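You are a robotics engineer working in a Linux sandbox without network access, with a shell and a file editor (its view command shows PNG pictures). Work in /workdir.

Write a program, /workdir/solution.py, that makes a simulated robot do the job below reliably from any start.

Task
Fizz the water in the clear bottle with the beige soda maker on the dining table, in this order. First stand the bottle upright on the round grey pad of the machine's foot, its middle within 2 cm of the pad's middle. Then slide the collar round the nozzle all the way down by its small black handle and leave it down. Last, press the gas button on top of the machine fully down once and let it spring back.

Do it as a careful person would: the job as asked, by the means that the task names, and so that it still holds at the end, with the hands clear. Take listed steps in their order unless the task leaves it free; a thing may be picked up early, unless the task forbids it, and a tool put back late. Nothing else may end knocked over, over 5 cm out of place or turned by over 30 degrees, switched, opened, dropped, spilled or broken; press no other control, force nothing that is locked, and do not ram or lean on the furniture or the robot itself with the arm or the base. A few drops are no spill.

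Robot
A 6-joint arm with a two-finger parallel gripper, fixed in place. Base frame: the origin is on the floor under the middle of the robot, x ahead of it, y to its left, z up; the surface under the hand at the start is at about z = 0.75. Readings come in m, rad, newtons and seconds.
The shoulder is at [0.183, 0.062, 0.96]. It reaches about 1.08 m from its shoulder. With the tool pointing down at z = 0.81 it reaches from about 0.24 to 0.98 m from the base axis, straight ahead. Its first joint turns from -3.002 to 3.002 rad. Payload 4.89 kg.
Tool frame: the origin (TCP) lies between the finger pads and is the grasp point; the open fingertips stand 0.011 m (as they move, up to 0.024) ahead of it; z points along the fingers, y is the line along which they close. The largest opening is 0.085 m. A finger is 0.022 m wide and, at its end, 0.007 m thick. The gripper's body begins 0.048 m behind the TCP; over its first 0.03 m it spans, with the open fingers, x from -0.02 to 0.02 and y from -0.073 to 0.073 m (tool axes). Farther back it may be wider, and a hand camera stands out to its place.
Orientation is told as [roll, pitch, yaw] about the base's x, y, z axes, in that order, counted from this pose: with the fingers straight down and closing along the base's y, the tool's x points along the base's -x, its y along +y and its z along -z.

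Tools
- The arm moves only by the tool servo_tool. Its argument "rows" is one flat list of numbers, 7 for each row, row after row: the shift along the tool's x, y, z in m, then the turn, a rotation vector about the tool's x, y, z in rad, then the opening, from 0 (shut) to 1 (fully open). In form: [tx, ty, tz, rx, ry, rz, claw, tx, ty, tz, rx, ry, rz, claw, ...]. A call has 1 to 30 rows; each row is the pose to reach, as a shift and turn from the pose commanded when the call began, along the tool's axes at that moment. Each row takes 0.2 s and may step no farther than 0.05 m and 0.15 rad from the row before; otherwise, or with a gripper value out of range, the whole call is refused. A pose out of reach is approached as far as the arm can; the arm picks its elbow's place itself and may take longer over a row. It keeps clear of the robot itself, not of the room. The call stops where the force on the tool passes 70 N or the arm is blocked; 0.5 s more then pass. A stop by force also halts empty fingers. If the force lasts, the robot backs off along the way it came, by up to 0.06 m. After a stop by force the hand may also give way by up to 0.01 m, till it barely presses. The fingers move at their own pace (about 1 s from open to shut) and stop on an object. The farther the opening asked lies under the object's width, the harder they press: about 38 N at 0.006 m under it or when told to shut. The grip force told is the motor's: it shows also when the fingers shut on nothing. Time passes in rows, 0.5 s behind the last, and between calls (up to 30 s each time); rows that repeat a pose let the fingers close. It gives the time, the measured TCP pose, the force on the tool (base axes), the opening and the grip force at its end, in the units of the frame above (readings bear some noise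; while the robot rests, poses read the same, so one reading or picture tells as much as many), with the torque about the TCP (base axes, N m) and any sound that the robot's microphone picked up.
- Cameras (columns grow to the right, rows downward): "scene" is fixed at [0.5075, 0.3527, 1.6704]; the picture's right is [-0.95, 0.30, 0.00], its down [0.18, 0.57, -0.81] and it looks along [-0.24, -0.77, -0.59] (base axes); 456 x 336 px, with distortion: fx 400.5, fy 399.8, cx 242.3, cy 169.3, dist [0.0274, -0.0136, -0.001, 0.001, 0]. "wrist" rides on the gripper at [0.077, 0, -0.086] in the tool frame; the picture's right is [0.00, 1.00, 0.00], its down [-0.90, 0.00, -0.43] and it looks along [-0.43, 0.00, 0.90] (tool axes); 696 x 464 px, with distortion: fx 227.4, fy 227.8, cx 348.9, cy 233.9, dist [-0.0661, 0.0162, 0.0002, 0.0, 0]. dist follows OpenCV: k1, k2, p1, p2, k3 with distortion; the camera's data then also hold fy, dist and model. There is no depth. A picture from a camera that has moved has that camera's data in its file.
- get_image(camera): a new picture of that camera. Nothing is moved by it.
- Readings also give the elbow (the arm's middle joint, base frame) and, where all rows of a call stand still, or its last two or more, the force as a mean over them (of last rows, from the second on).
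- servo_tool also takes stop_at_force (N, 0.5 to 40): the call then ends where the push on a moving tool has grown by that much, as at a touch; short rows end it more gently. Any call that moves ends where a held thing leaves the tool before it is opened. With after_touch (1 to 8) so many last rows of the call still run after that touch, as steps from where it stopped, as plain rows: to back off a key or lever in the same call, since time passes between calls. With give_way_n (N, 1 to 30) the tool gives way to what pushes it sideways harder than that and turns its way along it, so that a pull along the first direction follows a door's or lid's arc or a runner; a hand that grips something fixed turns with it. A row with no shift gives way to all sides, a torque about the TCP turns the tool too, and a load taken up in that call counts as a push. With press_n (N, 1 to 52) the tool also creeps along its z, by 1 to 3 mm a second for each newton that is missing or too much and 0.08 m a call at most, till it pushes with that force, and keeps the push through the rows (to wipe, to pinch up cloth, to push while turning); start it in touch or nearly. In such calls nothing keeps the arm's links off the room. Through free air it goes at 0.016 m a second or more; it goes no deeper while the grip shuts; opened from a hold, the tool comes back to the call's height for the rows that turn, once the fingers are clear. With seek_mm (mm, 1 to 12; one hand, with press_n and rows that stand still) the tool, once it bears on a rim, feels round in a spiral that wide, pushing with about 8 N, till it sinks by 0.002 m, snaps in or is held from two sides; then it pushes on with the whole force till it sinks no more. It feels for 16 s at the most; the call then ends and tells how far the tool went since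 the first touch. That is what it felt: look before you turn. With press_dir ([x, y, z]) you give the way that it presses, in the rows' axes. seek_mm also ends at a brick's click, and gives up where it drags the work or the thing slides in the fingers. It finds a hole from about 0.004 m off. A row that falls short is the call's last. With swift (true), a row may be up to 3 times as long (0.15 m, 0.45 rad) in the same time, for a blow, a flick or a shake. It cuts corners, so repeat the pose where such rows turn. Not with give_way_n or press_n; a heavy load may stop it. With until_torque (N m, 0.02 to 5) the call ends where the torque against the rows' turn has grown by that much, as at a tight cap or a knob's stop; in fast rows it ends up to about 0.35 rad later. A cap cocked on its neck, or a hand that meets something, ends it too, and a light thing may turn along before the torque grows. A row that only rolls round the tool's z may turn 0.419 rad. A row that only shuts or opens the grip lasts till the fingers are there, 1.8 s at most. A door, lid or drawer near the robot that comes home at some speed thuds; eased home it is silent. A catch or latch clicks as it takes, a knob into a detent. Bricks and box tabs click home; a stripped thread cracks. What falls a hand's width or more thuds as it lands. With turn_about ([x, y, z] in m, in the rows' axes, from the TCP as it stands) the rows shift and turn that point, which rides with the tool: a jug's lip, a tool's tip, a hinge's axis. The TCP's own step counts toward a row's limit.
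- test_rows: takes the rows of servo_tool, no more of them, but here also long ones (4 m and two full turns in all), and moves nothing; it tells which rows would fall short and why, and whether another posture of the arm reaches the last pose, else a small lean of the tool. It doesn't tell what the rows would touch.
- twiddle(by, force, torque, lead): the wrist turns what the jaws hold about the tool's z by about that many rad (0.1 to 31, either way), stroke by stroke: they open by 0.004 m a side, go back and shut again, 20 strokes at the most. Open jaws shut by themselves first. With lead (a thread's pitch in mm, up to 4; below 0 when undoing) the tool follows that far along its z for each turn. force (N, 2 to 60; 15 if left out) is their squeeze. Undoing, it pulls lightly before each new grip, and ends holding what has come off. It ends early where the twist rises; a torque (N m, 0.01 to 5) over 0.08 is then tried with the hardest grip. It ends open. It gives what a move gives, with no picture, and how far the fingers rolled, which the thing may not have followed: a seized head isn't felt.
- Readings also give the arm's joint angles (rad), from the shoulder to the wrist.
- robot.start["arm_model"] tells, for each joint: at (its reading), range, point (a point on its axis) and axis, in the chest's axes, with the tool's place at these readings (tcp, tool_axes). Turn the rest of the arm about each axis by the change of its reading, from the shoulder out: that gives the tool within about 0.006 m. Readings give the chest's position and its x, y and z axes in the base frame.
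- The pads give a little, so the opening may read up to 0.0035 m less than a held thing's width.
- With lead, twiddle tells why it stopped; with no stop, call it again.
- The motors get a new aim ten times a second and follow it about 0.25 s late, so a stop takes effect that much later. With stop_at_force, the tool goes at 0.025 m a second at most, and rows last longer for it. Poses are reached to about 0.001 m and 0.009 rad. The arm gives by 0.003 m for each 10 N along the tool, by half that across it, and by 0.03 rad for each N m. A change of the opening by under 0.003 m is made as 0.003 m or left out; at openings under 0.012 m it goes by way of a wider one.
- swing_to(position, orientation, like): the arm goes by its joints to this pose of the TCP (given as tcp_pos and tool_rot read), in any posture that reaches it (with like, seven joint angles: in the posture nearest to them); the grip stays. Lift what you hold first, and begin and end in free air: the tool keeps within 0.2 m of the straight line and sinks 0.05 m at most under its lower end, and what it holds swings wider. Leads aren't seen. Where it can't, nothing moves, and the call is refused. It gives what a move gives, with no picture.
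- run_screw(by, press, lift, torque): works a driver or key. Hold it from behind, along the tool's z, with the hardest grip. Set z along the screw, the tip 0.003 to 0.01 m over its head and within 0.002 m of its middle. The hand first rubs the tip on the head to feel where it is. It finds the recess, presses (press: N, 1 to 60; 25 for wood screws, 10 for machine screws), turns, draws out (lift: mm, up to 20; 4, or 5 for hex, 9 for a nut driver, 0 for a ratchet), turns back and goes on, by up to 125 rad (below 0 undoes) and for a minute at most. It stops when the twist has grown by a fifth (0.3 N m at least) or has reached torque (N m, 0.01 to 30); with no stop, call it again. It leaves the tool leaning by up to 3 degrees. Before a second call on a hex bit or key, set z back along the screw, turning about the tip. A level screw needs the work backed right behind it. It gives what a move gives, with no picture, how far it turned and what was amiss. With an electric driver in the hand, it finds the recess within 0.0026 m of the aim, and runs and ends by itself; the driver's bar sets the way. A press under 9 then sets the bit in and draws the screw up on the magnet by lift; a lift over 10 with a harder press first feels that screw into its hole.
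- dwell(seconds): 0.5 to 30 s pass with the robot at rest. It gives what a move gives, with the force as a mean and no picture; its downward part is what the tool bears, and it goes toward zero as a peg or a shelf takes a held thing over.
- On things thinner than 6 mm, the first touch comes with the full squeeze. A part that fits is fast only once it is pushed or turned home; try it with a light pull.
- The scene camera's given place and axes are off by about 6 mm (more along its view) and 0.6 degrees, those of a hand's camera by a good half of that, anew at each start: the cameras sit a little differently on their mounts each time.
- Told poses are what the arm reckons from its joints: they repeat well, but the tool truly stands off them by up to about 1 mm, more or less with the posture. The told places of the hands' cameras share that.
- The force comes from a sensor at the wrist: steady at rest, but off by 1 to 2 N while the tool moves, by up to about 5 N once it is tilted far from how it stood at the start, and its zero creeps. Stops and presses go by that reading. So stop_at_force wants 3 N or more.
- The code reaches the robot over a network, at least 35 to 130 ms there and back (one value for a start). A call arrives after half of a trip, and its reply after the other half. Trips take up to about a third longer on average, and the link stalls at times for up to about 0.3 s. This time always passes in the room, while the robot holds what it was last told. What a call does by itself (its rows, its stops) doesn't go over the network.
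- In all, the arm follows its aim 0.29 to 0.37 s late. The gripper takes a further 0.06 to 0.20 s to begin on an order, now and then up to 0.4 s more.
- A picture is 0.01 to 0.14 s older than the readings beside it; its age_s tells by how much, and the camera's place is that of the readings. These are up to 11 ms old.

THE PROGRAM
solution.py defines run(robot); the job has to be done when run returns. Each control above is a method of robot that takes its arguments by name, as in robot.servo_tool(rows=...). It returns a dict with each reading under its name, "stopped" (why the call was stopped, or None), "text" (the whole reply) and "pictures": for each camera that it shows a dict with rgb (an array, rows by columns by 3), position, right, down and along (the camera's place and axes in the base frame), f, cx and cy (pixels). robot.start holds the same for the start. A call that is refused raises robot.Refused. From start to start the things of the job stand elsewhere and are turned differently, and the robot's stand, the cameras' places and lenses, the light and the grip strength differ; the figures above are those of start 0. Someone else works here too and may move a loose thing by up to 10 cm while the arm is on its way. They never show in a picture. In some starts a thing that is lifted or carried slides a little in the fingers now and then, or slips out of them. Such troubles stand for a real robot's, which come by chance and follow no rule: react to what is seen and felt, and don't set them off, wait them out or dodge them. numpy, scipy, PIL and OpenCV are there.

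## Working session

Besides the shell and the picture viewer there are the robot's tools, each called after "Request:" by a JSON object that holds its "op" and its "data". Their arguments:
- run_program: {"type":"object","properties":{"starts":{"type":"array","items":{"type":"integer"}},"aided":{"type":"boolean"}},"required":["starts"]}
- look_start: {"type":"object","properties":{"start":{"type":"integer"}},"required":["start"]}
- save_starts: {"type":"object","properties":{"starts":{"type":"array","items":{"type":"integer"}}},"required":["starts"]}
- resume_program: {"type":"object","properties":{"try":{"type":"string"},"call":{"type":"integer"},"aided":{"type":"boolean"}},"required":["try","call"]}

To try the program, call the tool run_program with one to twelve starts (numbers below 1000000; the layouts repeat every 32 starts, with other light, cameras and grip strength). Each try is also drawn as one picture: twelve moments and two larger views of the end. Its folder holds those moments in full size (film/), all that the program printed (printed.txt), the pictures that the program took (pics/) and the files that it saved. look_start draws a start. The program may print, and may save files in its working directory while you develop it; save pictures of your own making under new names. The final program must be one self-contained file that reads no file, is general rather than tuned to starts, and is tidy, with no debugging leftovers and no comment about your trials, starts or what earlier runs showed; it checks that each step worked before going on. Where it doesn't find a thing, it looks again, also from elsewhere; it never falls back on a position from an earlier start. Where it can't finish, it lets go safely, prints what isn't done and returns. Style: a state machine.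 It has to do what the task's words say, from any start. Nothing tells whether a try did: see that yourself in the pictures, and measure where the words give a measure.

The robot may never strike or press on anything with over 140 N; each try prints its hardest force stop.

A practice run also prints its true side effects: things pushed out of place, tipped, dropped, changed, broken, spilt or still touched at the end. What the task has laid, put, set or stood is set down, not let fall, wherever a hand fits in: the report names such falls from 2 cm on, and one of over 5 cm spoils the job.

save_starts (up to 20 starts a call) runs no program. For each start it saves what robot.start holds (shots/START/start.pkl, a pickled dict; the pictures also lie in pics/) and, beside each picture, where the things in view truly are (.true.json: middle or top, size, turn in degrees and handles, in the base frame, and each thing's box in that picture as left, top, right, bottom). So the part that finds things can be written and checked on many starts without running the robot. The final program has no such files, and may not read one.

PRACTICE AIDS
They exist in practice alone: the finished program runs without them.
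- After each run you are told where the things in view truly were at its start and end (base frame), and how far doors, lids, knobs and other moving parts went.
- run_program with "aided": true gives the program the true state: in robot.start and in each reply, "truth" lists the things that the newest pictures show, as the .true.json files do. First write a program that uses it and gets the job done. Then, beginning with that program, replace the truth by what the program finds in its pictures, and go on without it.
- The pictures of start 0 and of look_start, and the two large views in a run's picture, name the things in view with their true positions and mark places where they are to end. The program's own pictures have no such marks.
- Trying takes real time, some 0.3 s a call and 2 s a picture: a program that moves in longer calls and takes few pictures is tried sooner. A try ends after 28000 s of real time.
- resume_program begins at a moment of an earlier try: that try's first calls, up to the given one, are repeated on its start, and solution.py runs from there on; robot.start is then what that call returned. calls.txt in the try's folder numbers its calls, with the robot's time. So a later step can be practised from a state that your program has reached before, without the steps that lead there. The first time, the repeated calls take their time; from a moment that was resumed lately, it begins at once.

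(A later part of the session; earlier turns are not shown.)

```bash
cd /workdir && wc -l main.py && sed -n 1,400p main.py
```

```text
768 main.py
"""Fizzes the water: stands the bottle on the soda maker's pad, slides the collar down, presses the button.

The machine and the bottle are found by laying models of their edges over the pictures. The job is a
state machine: each state of Job does one step, checks it, and returns the state that comes next.
"""
from collections import Counter
from itertools import combinations, cycle, product

import cv2
import numpy as np
from scipy.ndimage import map_coordinates, maximum_filter
from scipy.optimize import least_squares
from scipy.spatial.transform import Rotation

UP = np.array([0.0, 0.0, 1.0])
deg = np.radians

TABLE = 0.75

# The machine, from the point on the table under the pad's middle: x toward its front, z up.
PAD_TOP = 0.014
FOOT_FRONT, FOOT_BACK, FOOT_SIDE = 0.058, -0.153, 0.062
HANDLE_PUSH, HANDLE_TOP, COLLAR_TRAVEL = 0.049, 0.295, 0.05
BUTTON_MIDDLE, BUTTON_TOP = -0.0225, 0.391
MACHINE_BOXES = np.array([[(-0.153, -0.056, 0.0), (-0.058, 0.056, 0.385)],
                          [(-0.153, -0.056, 0.324), (0.038, 0.056, 0.391)],
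                          [(-0.03, -0.03, 0.272), (0.06, 0.03, 0.324)]])

# The hand, in the tool's axes: balls (x, y, z, radius) that fill it, and the shut fingertips' end.
HAND_BALLS = np.array([(0, 0.046, 0, 0.012), (0, -0.046, 0, 0.012), (0, 0.058, -0.055, 0.02),
                       (0, -0.058, -0.055, 0.02), (0, 0, -0.11, 0.058), (0.08, 0.03, -0.09, 0.025),
                       (0.08, -0.03, -0.09, 0.025), (0, 0, -0.2, 0.07)])
TIP_LENGTH, TIP_HALF_WIDTH = 0.024, 0.011
WRIST_FOLD = 2.52           # folded farther, the hand meets the forearm

# High viewpoints, well out from the robot's body: x, y, z, azimuth, dip.
LOOKOUTS = np.array([(0.40, -0.22, 1.32, 0.0, deg(90)), (0.52, 0.06, 1.28, deg(-65), deg(72)),
                     (0.68, -0.10, 1.30, deg(-90), deg(80)), (0.50, 0.15, 1.32, 0.0, deg(85))])
TRAVEL_HEIGHT = 0.45        # over the table; clears the machine
GRIP_HEIGHT = 0.132         # over the bottle's base, with the hand at its flattest
GRIP_DIPS = deg([18, 23, 28, 33])
GRIP_WIDTHS = 0.072, 0.083
CARRY_HEIGHT = 0.027        # the bottle then passes midway between the pad and the collar
GATE = 0.11                 # this far before the pad, the bottle is just clear of the foot
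LEGS_IN = 3                 # from the gate to the pad
CENTRED = 0.006
TOUCH, MOST_PUSH = 5.0, 52.0

# The least support in a picture for a thing to count as seen.
MACHINE_SEEN, BOTTLE_SEEN, PART_SEEN = 0.45, 0.42, 0.33
# For each stage of the approach: its speed, how far off the bottle may be found, the support that it needs.
STAGES = (0.2, 0.03, BOTTLE_SEEN), (0.15, 0.015, BOTTLE_SEEN), (0.1, 0.01, BOTTLE_SEEN), (0.07, 0.005, BOTTLE_SEEN / 2)
MOST_VISITS = 10


def level(azimuth):
    return np.stack([np.cos(azimuth), np.sin(azimuth), np.zeros_like(azimuth)], -1)


def dot(a, b):
    return np.einsum("...i,...i", a, b)


def length(v):
    return np.sqrt(dot(v, v) + 1e-18)


def unit(v):
    return v / length(v)[..., None]


# ---------------------------------------------------------------- shapes
# A shape is a table of edge points. Each row holds the point, the edge's direction, the side
# that faces outward, the edge's rounding, and how well the line of sight has to graze that
# side for the edge to show (-1: it always shows).

def line(start, end, outward, count, rounding):
    return np.array([[*(start + (end - start) * t), *unit(end - start), *unit(np.array(outward)), rounding, 0.7]
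                     for t in (np.arange(count) + 0.5) / count])


def arc(radius, height, count, half_angle=np.pi):
    return np.array([[*(radius * level(a) + height * UP), *level(a + np.pi / 2), *level(a), 0.0, -1.0]
                     for a in half_angle * ((2 * np.arange(count) + 1) / count - 1)])


def box(low, high, rounding, sides, counts):
    low, high = np.array(low) + rounding, np.array(high) - rounding
    return np.vstack([line(np.where(np.array(side) > 0, high, low), np.where(np.array(side) < 0, low, high),
                           side, counts[side.index(0)], rounding) for side in sides])


def flanks(bottom, top, count):
    """Both sides of a cylinder or cone between two rings, each given as (radius, height)."""
    slope = (top[0] - bottom[0]) / (top[1] - bottom[1])
    return np.array([[0, 0, height + radius * slope, *unit(np.array([0, side * slope, 1])), 0, side, 0,
                      radius * np.hypot(1, slope), -1.0]
                     for side in (-1, 1) for radius, height in np.linspace(bottom, top, count)])


PAD = arc(0.0433, PAD_TOP, 28)
FOOT = np.vstack([
    box((-0.14, -0.0613, 0), (0.0555, 0.0613, 0.011), 0, [(1, 0, -1), (0, 1, -1), (0, -1, -1)], (14, 10, 0)),
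    box((-0.04, -0.0613, 0), (0.0555, 0.0613, 0.011), 0, [(1, 0, 1), (0, 1, 1), (0, -1, 1)], (8, 10, 0))])
COLUMN = box((-0.1523, -0.0555, 0.02), (-0.058, 0.0555, 0.27), 0.024,
             [(1, 1, 0), (1, -1, 0), (-1, 1, 0), (-1, -1, 0)], (0, 0, 14))
HEAD = box((-0.1535, -0.0553, 0.324), (0.0375, 0.0553, 0.3854), 0.0227,
           [(-1, 0, 1), (0, 1, 1), (0, -1, 1), (1, 1, 0), (1, -1, 0), (1, 0, -1), (1, 0, 1)], (12, 5, 2))
BUTTON = box((-0.0384, -0.0191, 0.385), (-0.0043, 0.0191, 0.391), 0,
             [(1, 0, 1), (-1, 0, 1), (0, 1, 1), (0, -1, 1), (1, 0, -1), (0, 1, -1), (0, -1, -1)], (5, 5, 0))
HANDLE = box((0.036, -0.0139, 0.286), (0.0584, 0.0139, 0.293), 0,
             [(1, 0, -1), (0, 1, 1), (0, -1, 1), (0, 1, -1), (0, -1, -1)], (4, 8, 0))
MACHINE = np.vstack([PAD, FOOT, COLUMN, HEAD, BUTTON])

# The bottle stands in an opaque cup. Its origin is under its middle, x toward the camera.
CUP_RIM = arc(0.041, 0.0357, 16, deg(70))
CUP = np.vstack([CUP_RIM, arc(0.0405, 0.0043, 16, deg(80)), flanks((0.0406, 0.009), (0.0406, 0.031), 7)])
WATER_LINE = arc(0.038, 0.1354, 16)
BODY = np.vstack([flanks((0.039, 0.047), (0.039, 0.148), 10), WATER_LINE, flanks((0.0388, 0.162), (0.023, 0.2), 9)])
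BOTTLE = np.vstack([CUP, BODY])


def outline(shape, stands, eye):
    """Sight lines from the eye to the shape's edges, the normals across them, and which edges show.

    A stand is (x, y, z, yaw), or (x, y, z) for a round thing, which is turned to face the eye.
    """
    offset = stands[..., None, :3] - eye
    yaw = stands[..., 3:] if stands.shape[-1] == 4 else np.arctan2(-offset[..., 1], -offset[..., 0])
    ahead, left = level(yaw), level(yaw + np.pi / 2)
    point, along, outward = (v[:, :1] * ahead + v[:, 1:2] * left + v[:, 2:] * UP
                             for v in np.split(shape[:, :9], 3, axis=1))
    point = point + offset
    normal = np.cross(along, point)
    sine = np.minimum(shape[:, 9] / length(normal), 0.9)[..., None]
    normal = unit(normal) * np.where(dot(normal, outward) < 0, -1, 1)[..., None]
    normal = normal * np.sqrt(1 - sine ** 2) - sine * unit(point - dot(point, along)[..., None] * along)
    return unit(point + shape[:, 9:10] * normal), normal, dot(normal, outward) > shape[:, 10]


# ---------------------------------------------------------------- seeing

class Camera:
    """One of the robot's cameras. Its mount is how far it is shifted and turned off its told place."""

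    def __init__(self, robot, name, mount_spread):
        self.robot, self.name, self.mount_spread = robot, name, np.repeat(mount_spread, 3)
        self.mount = np.zeros(6)

    def look(self):
        return View(self, self.robot.get_image(camera=self.name)["pictures"][self.name])


class View:
    """A picture, ready to be compared with shapes."""

    def __init__(self, camera, picture):
        self.camera, self.picture, self.on_hand = camera, picture, camera.name == "wrist"
        self.axes = Rotation.from_matrix(np.transpose([picture[k] for k in ("right", "down", "along")])).as_matrix()
        smooth = cv2.GaussianBlur(np.float32(picture["rgb"]) / 255, (0, 0), 0.7)
        self.lab = cv2.cvtColor(smooth, cv2.COLOR_RGB2Lab) * np.float32([1.0, 1.5, 1.5])
        down, right = np.gradient(self.lab, axis=(0, 1))
        doubled_angle = np.dstack([dot(down, down) - dot(right, right), -2 * dot(right, down)])
        strength = dot(right, right) + dot(down, down)
        self.edges = cv2.GaussianBlur(doubled_angle / (strength + 1.5 ** 2)[..., None], (0, 0), 0.8)

    def frame(self):
        shift, turn = np.split(self.camera.mount, 2)
        return self.picture["position"] + self.axes @ shift, self.axes @ Rotation.from_rotvec(turn).as_matrix()

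    def pixels(self, rays):
        """Column and row for rays in the camera's axes, and whether the picture shows them."""
        lens = self.picture
        k1, k2, p1, p2, k3 = lens["dist"]
        x, y = (np.clip(rays[..., i] / np.maximum(rays[..., 2], 1e-6), -3, 3) for i in (0, 1))
        r2 = x * x + y * y
        radial = 1 + r2 * (k1 + r2 * (k2 + r2 * k3))
        column = lens["f"] * (x * radial + 2 * p1 * x * y + p2 * (r2 + 2 * x * x)) + lens["cx"]
        row = lens["fy"] * (y * radial + p1 * (r2 + 2 * y * y) + 2 * p2 * x * y) + lens["cy"]
        height, width = self.lab.shape[:2]
        shown = (r2 < 5) & (column > 1) & (column < width - 2) & (row > 1) & (row < height - 2)
        if self.on_hand:
            clear_of_fingers = (y < 0.15) | ((np.abs(x) < 0.3) & (y < 0.62))
            shown &= clear_of_fingers
        return column, row, shown

    def pixels_across(self, size, place):
        return self.picture["f"] * size / length(place - self.picture["position"])

    def support(self, shape, stands):
        """For each stand, how well the picture's edges run along the shape's: 0 by chance, 1 at best."""
        eye, axes = self.frame()
        flat, scores = stands.reshape(-1, stands.shape[-1]), []
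        for some in np.array_split(flat, len(flat) * len(shape) // 100000 + 1):
            ray, normal, showing = outline(shape, some, eye)
            column, row, shown = self.pixels(ray @ axes)
            next_column, next_row, _ = self.pixels((ray + 1e-3 * np.cross(ray, normal)) @ axes)
            twice = 2 * np.arctan2(next_row - row, next_column - column)
            shown &= showing
            edge = self.edges[np.int32(shown * (row + 0.5)), np.int32(shown * (column + 0.5))]
            agreement = edge[..., 0] * np.cos(twice) + edge[..., 1] * np.sin(twice)
            scores.append((agreement * shown).sum(-1) / np.maximum(shown.sum(-1), 0.7 * showing.sum(-1) + 1))
        return np.concatenate(scores).reshape(stands.shape[:-1])

    def match(self, shape, stand, reach):
        """The shape's rows that have an edge within reach pixels, and the rays to those edges."""
        eye, axes = self.frame()
        ray, normal, showing = outline(shape, stand, eye)
        ray, normal = ray @ axes, normal @ axes
        pixel = np.abs(ray[:, 2:]) ** 1.5 / self.picture["f"]
        steps = np.arange(-reach - 1, reach + 1.01, 0.5)
        across = (normal * pixel)[:, None, None] * steps[:, None, None]
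        along = (np.cross(ray, normal) * pixel)[:, None, None] * np.array([[-1.5], [0.0], [1.5]])
        column, row, shown = self.pixels(ray[:, None, None] + across + along)
        colour = np.stack([map_coordinates(plane, [row, column], order=1, mode="nearest").mean(-1)
                           for plane in np.moveaxis(self.lab, -1, 0)], -1)
        change = length(colour[:, 3:] - colour[:, :-3])
        before, at, after, steps = change[:, :-2], change[:, 1:-1], change[:, 2:], steps[1:-4] + 0.75
        merit = np.sqrt(at) * np.exp(-0.8 * (steps / reach) ** 2) * ((at >= after) & (at > before))
        best = np.arange(len(merit)), merit.argmax(1)
        offset = steps[best[1]] + 0.25 * (before - after)[best] / np.minimum((before - 2 * at + after)[best], -1e-6)
        found = showing & shown.all((1, 2)) & (merit[best] > 0)
        return shape[found], unit(ray + normal * pixel * offset[:, None])[found]

    def misfit(self, shape, rays, stand):
        eye, axes = self.frame()
        return dot(outline(shape, stand, eye)[1] @ axes, rays) * self.picture["f"]


def fit(views, shape, stand, spread, reach, calibrate=False):
    """Draws the shape onto one camera's pictures and returns its stand.

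    The spread is the leeway of each number of the stand. With calibrate, the camera's mount is fitted too.
    """
    camera = views[0].camera

    def apply(change):
        if calibrate:
            camera.mount = change[len(stand):] * camera.mount_spread
        return stand + change[:len(stand)] * spread

    def misses(change):
        moved = apply(change)
        miss = np.concatenate([view.misfit(*edges, moved) for view, edges in zip(views, matches)]) / (0.2 * pixels)
        return np.r_[np.sign(miss) * np.sqrt(np.log1p(miss ** 2)), change]

    change = np.zeros(len(stand) + 6 * calibrate)
    for pixels in np.r_[np.geomspace(reach, 2.5, 6), 2.5]:
        matches = [view.match(shape, apply(change), pixels) for view in views]
        change = least_squares(misses, change, xtol=1e-3).x
    return apply(change)


def grid(middle, reach):
    """Stands round the middle one, shifted over the table in steps of 4 mm."""
    ticks = np.arange(-reach, reach + 0.002, 0.004)
    stands = np.tile(middle, (len(ticks), len(ticks), 1))
    stands[..., :2] += np.dstack(np.meshgrid(ticks, ticks))
    return stands


def candidates(views, shape, places, count):
    """The places of a grid where the pictures agree best on a round shape."""
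    total = np.zeros(places.shape[:2])
    for view in views:
        eye, axes = view.frame()
        shown = view.pixels((places + 0.04 * UP - eye) @ axes)[2]
        scores = np.zeros_like(total)
        scores[shown] = view.support(shape, places[shown])
        total += 0.2 * scores + maximum_filter(scores, 3 if view.on_hand else 9)
    top = total == maximum_filter(total, 9)
    return places[top][np.argsort(-total[top])[:count]]


def spot_machine(hand_view, scene_view):
    """The machine's rough stand anywhere in the arm's reach, or None."""
    views = hand_view, scene_view
    places = grid(np.array([0.55, -0.1, TABLE]), 0.64)
    pads = np.vstack([candidates(views, PAD, places, 5), candidates(views, BOTTLE, places + PAD_TOP * UP, 1)])
    stands = [np.r_[pad[:2], TABLE, yaw] for pad in pads for yaw in deg(np.arange(0, 360, 4))]
    merit = sum(view.support(MACHINE, np.array([grid(stand, 0.004 if view.on_hand else 0.016) for stand in stands]))
                .max((1, 2)) for view in views)
    stand = fit([hand_view], MACHINE, stands[merit.argmax()], [0.01, 0.01, 0, 0.1], 4)
    return stand if hand_view.support(MACHINE, stand) > MACHINE_SEEN else None


def spot_bottle(views, places, least=BOTTLE_SEEN):
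    """The bottle's place within a grid, as the hand's camera measures it, or None."""
    place = candidates(views, BOTTLE, places, 1)[0]
    views = [view for view in views if view.on_hand]
    for shape, reach in ((BOTTLE, 6), (CUP, max(3, views[0].pixels_across(0.006, place)))):
        place = fit(views, shape, place, [0.02, 0.02, 0], reach)
    # The empty pad can pass for the cup, so the clear body has to show as well.
    seen = any(min(view.support(CUP, place), view.support(BODY, place)) > least for view in views)
    return place if seen else None


# ---------------------------------------------------------------- moving
# A pose of the hand is (x, y, z, azimuth, dip): the fingers point along the azimuth, dipped
# below the level, and close sideways.

def tool_axes(roll, pitch, yaw):
    return Rotation.from_euler("xyz", [roll, pitch, yaw]).as_matrix() * [-1, 1, -1]


def axes_of(pose):
    return tool_axes(0.0, pose[4] - np.pi / 2, pose[3])


def facing(place, azimuth, back, height, dip):
    """The pose that faces a place from so far back and so high over it."""
    return np.r_[place[:3] - back * level(azimuth) + height * UP, azimuth, dip]


def approach_route(bottle, azimuth, dip):
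    """From above down to the grip. A steeper hand grips higher, so that its palm clears the shoulder."""
    height = GRIP_HEIGHT + 0.035 * (dip - GRIP_DIPS[0])
    return [facing(bottle, azimuth, 0.10, TRAVEL_HEIGHT, deg(60)),
            facing(bottle, azimuth, 0.09, height + 0.16, deg(52)),
            facing(bottle, azimuth, 0.09, height + 0.09, deg(42)),
            facing(bottle, azimuth, 0.04, height + 0.03, dip + deg(6)),
            facing(bottle, azimuth, 0.004, height, dip)]


def hold_of(base, pose):
    """How far ahead of the hand and how far below it the bottle's base is."""
    return (base - pose[:3]) @ level(pose[3]), pose[2] - base[2]


def fill_in(route):
    poses = []
    for start, goal in zip(route, route[1:]):
        count = int(max(length((goal - start)[:3]) / 0.04, length((goal - start)[3:]) / 0.15)) + 1
        poses.extend(np.linspace(start, goal, count + 1)[1:])
    return poses


class Arm:
    """The arm's joints, for choosing among routes."""

    def __init__(self, start):
        model, chest = start["arm_model"], np.array(start["chest position"])
        self.zero, self.axes, self.range = (np.array(model[k]) for k in ("at", "axis", "range"))
        self.points, self.tcp, self.tool = model["point"] + chest, model["tcp"] + chest, np.array(model["tool_axes"]).T
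        self.range[5, 1] = WRIST_FOLD
        self.moving = self.range[:, 1] > self.range[:, 0]

    def forward(self, joints):
        turns = Rotation.from_rotvec(self.axes * (joints - self.zero)[:, None]).as_matrix()
        turned, shift, points, axes = np.eye(3), np.zeros(3), [], []
        for point, axis, turn in zip(self.points, self.axes, turns):
            points.append(turned @ point + shift)
            axes.append(turned @ axis)
            shift, turned = shift + turned @ (point - turn @ point), turned @ turn
        return turned @ self.tcp + shift, turned @ self.tool, np.array(points), np.array(axes)

    def slack(self, joints, poses):
        """The least angle that any joint has left on the way through the poses."""
        joints, least = np.array(joints), np.inf
        for pose in poses:
            for _ in range(8):
                tcp, tool, points, axes = self.forward(joints)
                miss = np.r_[pose[:3] - tcp, Rotation.from_matrix(axes_of(pose) @ tool.T).as_rotvec()]
                if np.abs(miss).max() < 1e-3:
                    break
                jacobian = np.vstack([np.cross(axes, tcp - points).T, axes.T])
                joints += jacobian.T @ np.linalg.solve(jacobian @ jacobian.T + 1e-4 * np.eye(6), miss)
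            else:
                return -1.0
            least = min(least, np.minimum(joints - self.range[:, 0], self.range[:, 1] - joints)[self.moving].min())
        return least


class Hand:
    """Moves the hand in straight, eased lines and keeps track of the pose last commanded."""

    def __init__(self, robot):
        self.robot, self.reading, self.claw = robot, robot.start, 1.0
        self.adopt_reading()

    @property
    def place(self):
        return np.array(self.reading["tcp_pos"])

    @property
    def upthrust(self):
        return self.reading["ft_force"][2]

    def adopt_reading(self):
        self.axes = tool_axes(*self.reading["tool_rot"])
        across, along = self.axes[:, 1], self.axes[:, 2]
        azimuth = np.arctan2(-across[0], across[1])
        self.pose = np.r_[self.place, azimuth, np.arctan2(-along[2], along @ level(azimuth))]

    def rows(self, poses):
        return np.concatenate([np.r_[(pose - self.pose)[:3] @ self.axes,
                                     Rotation.from_matrix(self.axes.T @ axes_of(pose)).as_rotvec(),
                                     self.claw] for pose in poses]).tolist()

    def reaches(self, route):
```

```bash
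cd /workdir && sed -n 400,800p main.py
```

```text
    def reaches(self, route):
        return "fall short" not in self.robot.test_rows(rows=self.rows(route))["text"]

    def go(self, goal, speed=0.2, settle=0, **guard):
        """Returns whether the hand got there, neither stopped nor short of reach."""
        span = goal - self.pose
        count = int(1.5 * max(length(span[:3]), 0.3 * length(span[3:])) / (0.2 * speed)) + 1
        share = np.r_[np.linspace(0, 1, count + 1)[1:], np.ones(settle)]
        poses = self.pose + np.outer(share ** 2 * (3 - 2 * share), span)
        for some in np.split(poses, range(30, len(poses), 30)):
            self.reading = self.robot.servo_tool(rows=self.rows(some), **guard)
            if self.reading["stopped"] or "out of reach" in self.reading["text"]:
                self.adopt_reading()
                return False
            self.pose, self.axes = some[-1], axes_of(some[-1])
        return True

    def swing(self, goal):
        self.reading = self.robot.swing_to(position=goal[:3].tolist(), orientation=[0.0, goal[4] - np.pi / 2, goal[3]],
                                           like=self.reading["joint angles"])
        self.adopt_reading()

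    def shift(self, by, **how):
        return self.go(self.pose + np.r_[by, 0, 0], **how)

    def set_claw(self, claw):
        self.claw = claw
        self.go(self.pose, settle=2)

    def push_down(self, stroke, is_home):
        """Pushes down by the stroke, then on in small steps until the hand stands still.

        is_home is given the replies so far and tells whether that standstill is the part's stop.
        """
        unloaded, stalls = self.upthrust, 0
        free = self.shift(-stroke * UP, speed=0.03, settle=2)
        sounds = self.reading["text"]
        for _ in range(16):
            if not free or self.upthrust - unloaded > MOST_PUSH or (stalls >= 2 and is_home(sounds)):
                break
            height = self.place[2]
            free = self.shift(-0.003 * UP, speed=0.03, settle=2)
            stalls = stalls + 1 if height - self.place[2] < 0.0006 else 0
            sounds += self.reading["text"]
        return stalls > 0 and is_home(sounds)


# ---------------------------------------------------------------- the job

class CannotFinish(Exception):
    pass


class Job:
    def __init__(self, robot):
        self.hand, self.arm = Hand(robot), Arm(robot.start)
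        self.wrist, self.scene = Camera(robot, "wrist", (0.0035, 0.005)), Camera(robot, "scene", (0.008, 0.012))
        self.machine = self.bottle = self.overview = None
        self.lookout_pairs = cycle(combinations(LOOKOUTS, 2))
        self.way_back = []          # poses that lead from where the hand is to the travel height
        self.hold = None            # the held bottle's base: how far ahead of the hand, and how far below
        self.empty_upthrust = 0.0
        self.placed = self.lowered = self.pressed = False

    def undone(self):
        steps = {"the bottle does not stand on the pad": self.placed, "the collar is not down": self.lowered,
                 "the gas button is not pressed": self.pressed}
        return [step for step, done in steps.items() if not done]

    # Places round the machine

    @property
    def azimuth(self):
        """The direction in which a hand faces the machine's front."""
        return self.machine[3] % (2 * np.pi) - np.pi

    @property
    def machine_axes(self):
        return Rotation.from_rotvec(self.machine[3] * UP).as_matrix()

    def local(self, places):
        return (places - self.machine[:3]) @ self.machine_axes

    def over_foot(self, places, margin=0.0):
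        x, y, _ = np.moveaxis(self.local(places), -1, 0)
        return (x > FOOT_BACK - margin) & (x < FOOT_FRONT + margin) & (np.abs(y) < FOOT_SIDE + margin)

    def standing_room(self, middle, reach):
        """A grid of places for the bottle's base, on the table or on the machine's foot."""
        places = grid(middle[:3], reach)
        places[..., 2] = self.machine[2] + PAD_TOP * self.over_foot(places)
        return places

    def clearance(self, poses):
        """The least gap between the hand and the machine."""
        balls = self.local(np.array([pose[:3] + HAND_BALLS[:, :3] @ axes_of(pose).T for pose in poses]))
        return min((length(balls - np.clip(balls, *corners)) - HAND_BALLS[:, 3]).min() for corners in MACHINE_BOXES)

    def carry_route(self, base, grip, azimuth):
        """The poses that lift the bottle, bring it to the gate, turn it to the azimuth and take it in over the pad."""
        x, y, _ = self.local(base)
        stops = [(x, y, grip[3])]
        if self.over_foot(base):
            stops.append((0.0, 0.0, azimuth))
        else:
            if x < GATE - 0.005:
                stops.append((GATE, y, grip[3]))
            stops += [(ahead, 0.0, azimuth) for ahead in np.linspace(GATE, 0, LEGS_IN + 1)]
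        return [facing(self.machine[:3] + self.machine_axes @ [x, y, CARRY_HEIGHT], turn, *hold_of(base, grip), grip[4])
                for x, y, turn in stops]

    def first_clear(self, routes):
        for route in routes:
            if self.clearance(fill_in(route)) > 0 and self.hand.reaches(route):
                return route
        return None

    def best_route(self, routes):
        """The route that best keeps the joints off their ends and the hand off the machine, or None."""
        def merit(route):
            poses = np.array(fill_in([self.hand.pose, *route]))
            skew = np.mean([abs(pose[3] - self.azimuth) for pose in route])
            return (min(self.arm.slack(self.hand.reading["joint angles"], poses), 0.2)
                    + 20 * min(self.clearance(poses) - 0.012, 0) - 0.05 * skew - 0.5 * route[-1][4])

        return self.first_clear(sorted(routes, key=merit, reverse=True))

    def best_delivery(self, routes):
        """The best of routes that end over the pad; failing that, the best one cut short at the gate, or None."""
        route = self.best_route(routes)
        if route is None and not self.over_foot(self.bottle):
            route = self.best_route([route[:-LEGS_IN] for route in routes])
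        return route

    # Small acts

    def travel(self, goal, **how):
        if not self.hand.go(goal, **how) and self.hand.reading["stopped"]:
            raise CannotFinish("the arm met something on its way")

    def withdraw(self):
        """Backs away from the bottle or the machine, up to the travel height."""
        while self.way_back:
            self.hand.go(self.way_back.pop(), speed=0.06 if len(self.way_back) > 2 else 0.2)
        if self.hand.claw < 1:
            self.hand.set_claw(1.0)

    def look_from(self, lookout):
        self.withdraw()
        if not self.hand.go(lookout):
            self.travel(self.hand.pose + (lookout - self.hand.pose) * [0, 0, 1, 0, 0])
            self.hand.swing(lookout)
        return self.wrist.look()

    def machine_has_moved(self, views):
        here, anywhere = (sum(view.support(MACHINE, grid(self.machine, reach)) for view in views).max()
                          for reach in (0.004, 0.12))
        return here < 0.9 * anywhere

    def held_base(self):
        return self.hand.place + self.hold[0] * level(self.hand.pose[3]) - self.hold[1] * UP

    def sag(self):
        """How far the cup's rim is seen below where the hold puts it; infinite if it isn't seen."""
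        sags = np.arange(-0.008, 0.02, 0.0005)
        sideways = np.outer(np.linspace(-0.002, 0.002, 5), level(self.hand.pose[3] + np.pi / 2))
        support = self.wrist.look().support(CUP_RIM, self.held_base() + sideways - sags[:, None, None] * UP).max(1)
        return sags[support.argmax()] if support.max() > PART_SEEN else np.inf

    def grips_bottle(self):
        return GRIP_WIDTHS[0] < self.hand.reading["grip_width"] < GRIP_WIDTHS[1]

    def bears_bottle(self):
        return self.empty_upthrust - self.hand.upthrust > 3.5

    def put_down(self):
        """Lowers the bottle till it stands, lets go of it and backs away."""
        if self.grips_bottle() or self.bears_bottle():
            self.hand.shift(-(CARRY_HEIGHT + 0.025) * UP, speed=0.015, stop_at_force=TOUCH)
        self.hand.set_claw(1.0)
        self.bottle, self.hold = self.held_base(), None
        self.bottle[2] = self.machine[2] + PAD_TOP * self.over_foot(self.bottle)
        *place, azimuth, dip = self.hand.pose
        routes = [[np.r_[place, turn, dip], *approach_route(self.bottle, turn, dip)[-2::-1]]
                  for turn in azimuth + deg([0, -10, 10, -20, 20, -30, 30])]
        self.way_back = (self.first_clear(routes) or routes[0])[::-1]
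        self.withdraw()

    def fingertip_pose(self, ahead, height, dip):
        """The pose with the shut fingertips' lower edge at this place in the machine's middle plane."""
        pose = facing(self.machine, self.azimuth, ahead, height, dip)
        return pose - np.r_[axes_of(pose) @ [TIP_HALF_WIDTH, 0, TIP_LENGTH], 0, 0]

    # States

    def find_machine(self):
        for lookout in LOOKOUTS:
            self.overview = self.look_from(lookout)
            self.machine = spot_machine(self.overview, self.scene.look())
            if self.machine is not None:
                return self.measure_machine
        raise CannotFinish("the soda maker is nowhere to be seen")

    def measure_machine(self):
        """Views from several sides give the machine's stand and, with it, how the cameras really sit."""
        views, scene_view = [self.overview], self.scene.look()
        for azimuth in self.azimuth + deg([45, 0, -45]):
            self.travel(facing(self.machine, azimuth, 0.13, TRAVEL_HEIGHT, deg(55)))
            views.append(self.wrist.look())
        rough = np.r_[self.machine[:2], TABLE, self.machine[3]]
        self.machine = fit(views, MACHINE, rough, [0.02, 0.02, 0.0005, 0.1], 10, calibrate=True)
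        if min(view.support(MACHINE, self.machine) for view in views) < MACHINE_SEEN:
            return self.find_machine
        fit([scene_view], MACHINE, self.machine, [0, 0, 0, 0], 12, calibrate=True)
        return self.inspect if self.placed else self.find_bottle

    def find_bottle(self):
        """Searches the table from two lookouts, and from others each time round."""
        views = []
        for lookout in next(self.lookout_pairs):
            views += [self.look_from(lookout), self.scene.look()]
        self.bottle = spot_bottle(views, self.standing_room(self.machine, 0.52))
        return self.find_bottle if self.bottle is None else self.approach

    def approach(self):
        """Comes down on the bottle in stages, and looks at it afresh at each."""
        self.withdraw()
        routes = []
        for dip, skew in product(GRIP_DIPS, deg(np.arange(-60, 61, 5))):
            route = approach_route(self.bottle, self.azimuth + skew, dip)
            routes.append(route + self.carry_route(self.bottle, route[-1], self.azimuth + np.clip(skew, -0.25, 0)))
        route = self.best_delivery(routes)
        if route is None:
            return self.find_bottle
        azimuth, dip = route[len(STAGES)][3:]
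        for stage, (speed, leeway, least) in enumerate(STAGES):
            if not self.hand.go(approach_route(self.bottle, azimuth, dip)[stage], speed):
                return self.approach
            self.way_back.append(self.hand.pose)
            view = self.wrist.look()
            if stage == 0 and self.machine_has_moved([view, self.scene.look()]):
                return self.find_machine
            expected, self.bottle = self.bottle, spot_bottle([view], self.standing_room(self.bottle, 0.128), least)
            if self.bottle is None:
                return self.find_bottle
            if length((self.bottle - expected)[:2]) > leeway:
                return self.approach
        arrived = self.hand.go(approach_route(self.bottle, azimuth, dip)[-1], speed=0.04, settle=2)
        return self.grip if arrived else self.approach

    def grip(self):
        self.hold = hold_of(self.bottle, np.r_[self.hand.place, self.hand.pose[3:]])
        self.empty_upthrust = self.hand.upthrust
        if abs(self.sag()) > 0.006:
            self.hold = None
            return self.find_bottle
        self.hand.set_claw(0.0)
        return self.carry if self.grips_bottle() else self.stand_bottle

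    def carry(self):
        """Takes the bottle to the gate and in over the pad, and checks the hold after each leg."""
        grip = np.r_[self.hand.place, self.hand.pose[3:]]
        route = self.best_delivery([self.carry_route(self.held_base(), grip, azimuth)
                                    for azimuth in self.azimuth + deg(np.arange(-30, 31, 5))])
        if route is None:
            return self.stand_bottle
        for goal in route:
            guard = {"stop_at_force": TOUCH} if self.bears_bottle() else {}
            arrived = self.hand.go(goal, speed=0.06, settle=2, **guard)
            if not (arrived and self.grips_bottle() and self.bears_bottle() and abs(self.sag()) < 0.006):
                return self.rescue
        return self.stand_bottle

    def rescue(self):
        """The bottle has slid or slipped: it is moved off the foot's edge, so that it can stand."""
        base = self.held_base()
        x = self.local(base)[0]
        if self.grips_bottle() and self.over_foot(base, 0.045) and x > 0.02:
            self.hand.shift(0.008 * UP, speed=0.03)
            self.hand.shift(((GATE if x > FOOT_FRONT else 0) - x) * self.machine_axes[:, 0], speed=0.04, settle=2)
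        return self.stand_bottle

    def stand_bottle(self):
        self.put_down()
        return self.inspect if self.over_foot(self.bottle) else self.approach

    def inspect(self):
        """Sees from the front how far the job has come, and picks the next step by that."""
        self.withdraw()
        self.way_back = [facing(self.machine, self.azimuth, 0.15, TRAVEL_HEIGHT, deg(55))]
        self.travel(self.way_back[0])
        views = []
        for azimuth in self.azimuth + deg([25, -25]):
            self.travel(facing(self.machine, azimuth, 0.16, 0.38, deg(48)))
            views.append(self.wrist.look())
        if self.machine_has_moved(views):
            return self.find_machine
        self.machine = fit(views, MACHINE, self.machine, [0.002, 0.002, 0, 0.01], 5)
        self.bottle = spot_bottle(views, self.standing_room(self.machine, 0.1), PART_SEEN)
        drops = np.arange(-0.006, COLLAR_TRAVEL + 0.008, 0.0005)
        support = np.mean([view.support(HANDLE, self.machine - np.outer(drops, [0, 0, 1, 0])) for view in views], 0)
        drop = drops[support.argmax()]
        if support.max() > PART_SEEN:
            self.lowered = self.lowered and drop > COLLAR_TRAVEL - 0.005
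        off_middle = np.inf if self.bottle is None else length((self.bottle - self.machine[:3])[:2])
        self.placed = off_middle < (0.018 if self.lowered else CENTRED)
        if not self.placed:
            if self.lowered or self.pressed:
                raise CannotFinish("the bottle is no longer seen on the pad")
            return self.find_bottle if self.bottle is None else self.approach
        if self.pressed:
            return None
        return self.press_button if self.lowered else self.lower_collar

    def lower_collar(self):
        """The shut fingertips come in level over the handle and push it down to its stop."""
        dip = deg(22)
        before, over = (self.fingertip_pose(ahead, HANDLE_TOP + 0.007, dip) for ahead in (0.1, HANDLE_PUSH))
        bottom = self.fingertip_pose(HANDLE_PUSH, HANDLE_TOP - COLLAR_TRAVEL, dip)[2]
        self.hand.set_claw(0.0)
        self.travel(before, speed=0.15)
        self.way_back.append(before)
        if self.hand.go(over, speed=0.04, settle=2):
            self.lowered = self.hand.push_down(over[2] - bottom, lambda _: self.hand.place[2] < bottom + 0.005)
            self.hand.go(np.r_[self.hand.place + 0.008 * UP, over[3:]], speed=0.04)
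        self.hand.shift(0.05 * self.machine_axes[:, 0], speed=0.08)
        return self.inspect

    def press_button(self):
        """One straight push from above, till the button has clicked and gives no more."""
        self.withdraw()
        self.hand.set_claw(0.0)
        above, near = (facing(self.machine, self.azimuth, BUTTON_MIDDLE, BUTTON_TOP + TIP_LENGTH + gap, deg(90))
                       for gap in (0.06, 0.006))
        if not (self.hand.go(above) and self.hand.go(near, speed=0.05, settle=2)):
            raise CannotFinish("the hand doesn't get over the button")
        self.way_back = [facing(self.machine, self.azimuth, 0.15, TRAVEL_HEIGHT + 0.02, deg(55)), above]
        self.pressed = self.hand.push_down(0.012, lambda sounds: "click" in sounds)
        self.hand.go(self.way_back.pop(), speed=0.06)
        if not self.pressed:
            raise CannotFinish("the button was pushed, but not felt and heard to go home")
        return self.inspect

    def leave(self):
        """Sets down what is still held and takes the hand clear."""
        if self.hold is not None:
            self.rescue()
            self.put_down()
        self.withdraw()
        self.hand.go(LOOKOUTS[0])


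def run(robot):
    job, visits = Job(robot), Counter()
    state = job.find_machine
    try:
        while state:
            visits[state] += 1
            if visits[state] > MOST_VISITS:
                raise CannotFinish(f"the step {state.__name__} keeps failing")
            print(state.__name__)
            state = state()
    except (CannotFinish, robot.Refused) as reason:
        print(f"Stopped: {reason}.")
    try:
        job.leave()
    except robot.Refused as reason:
        print(f"The hand could not be taken clear: {reason}.")
    print("Not done: " + "; ".join(job.undone()) + "." if job.undone() else "The water is fizzed.")
```

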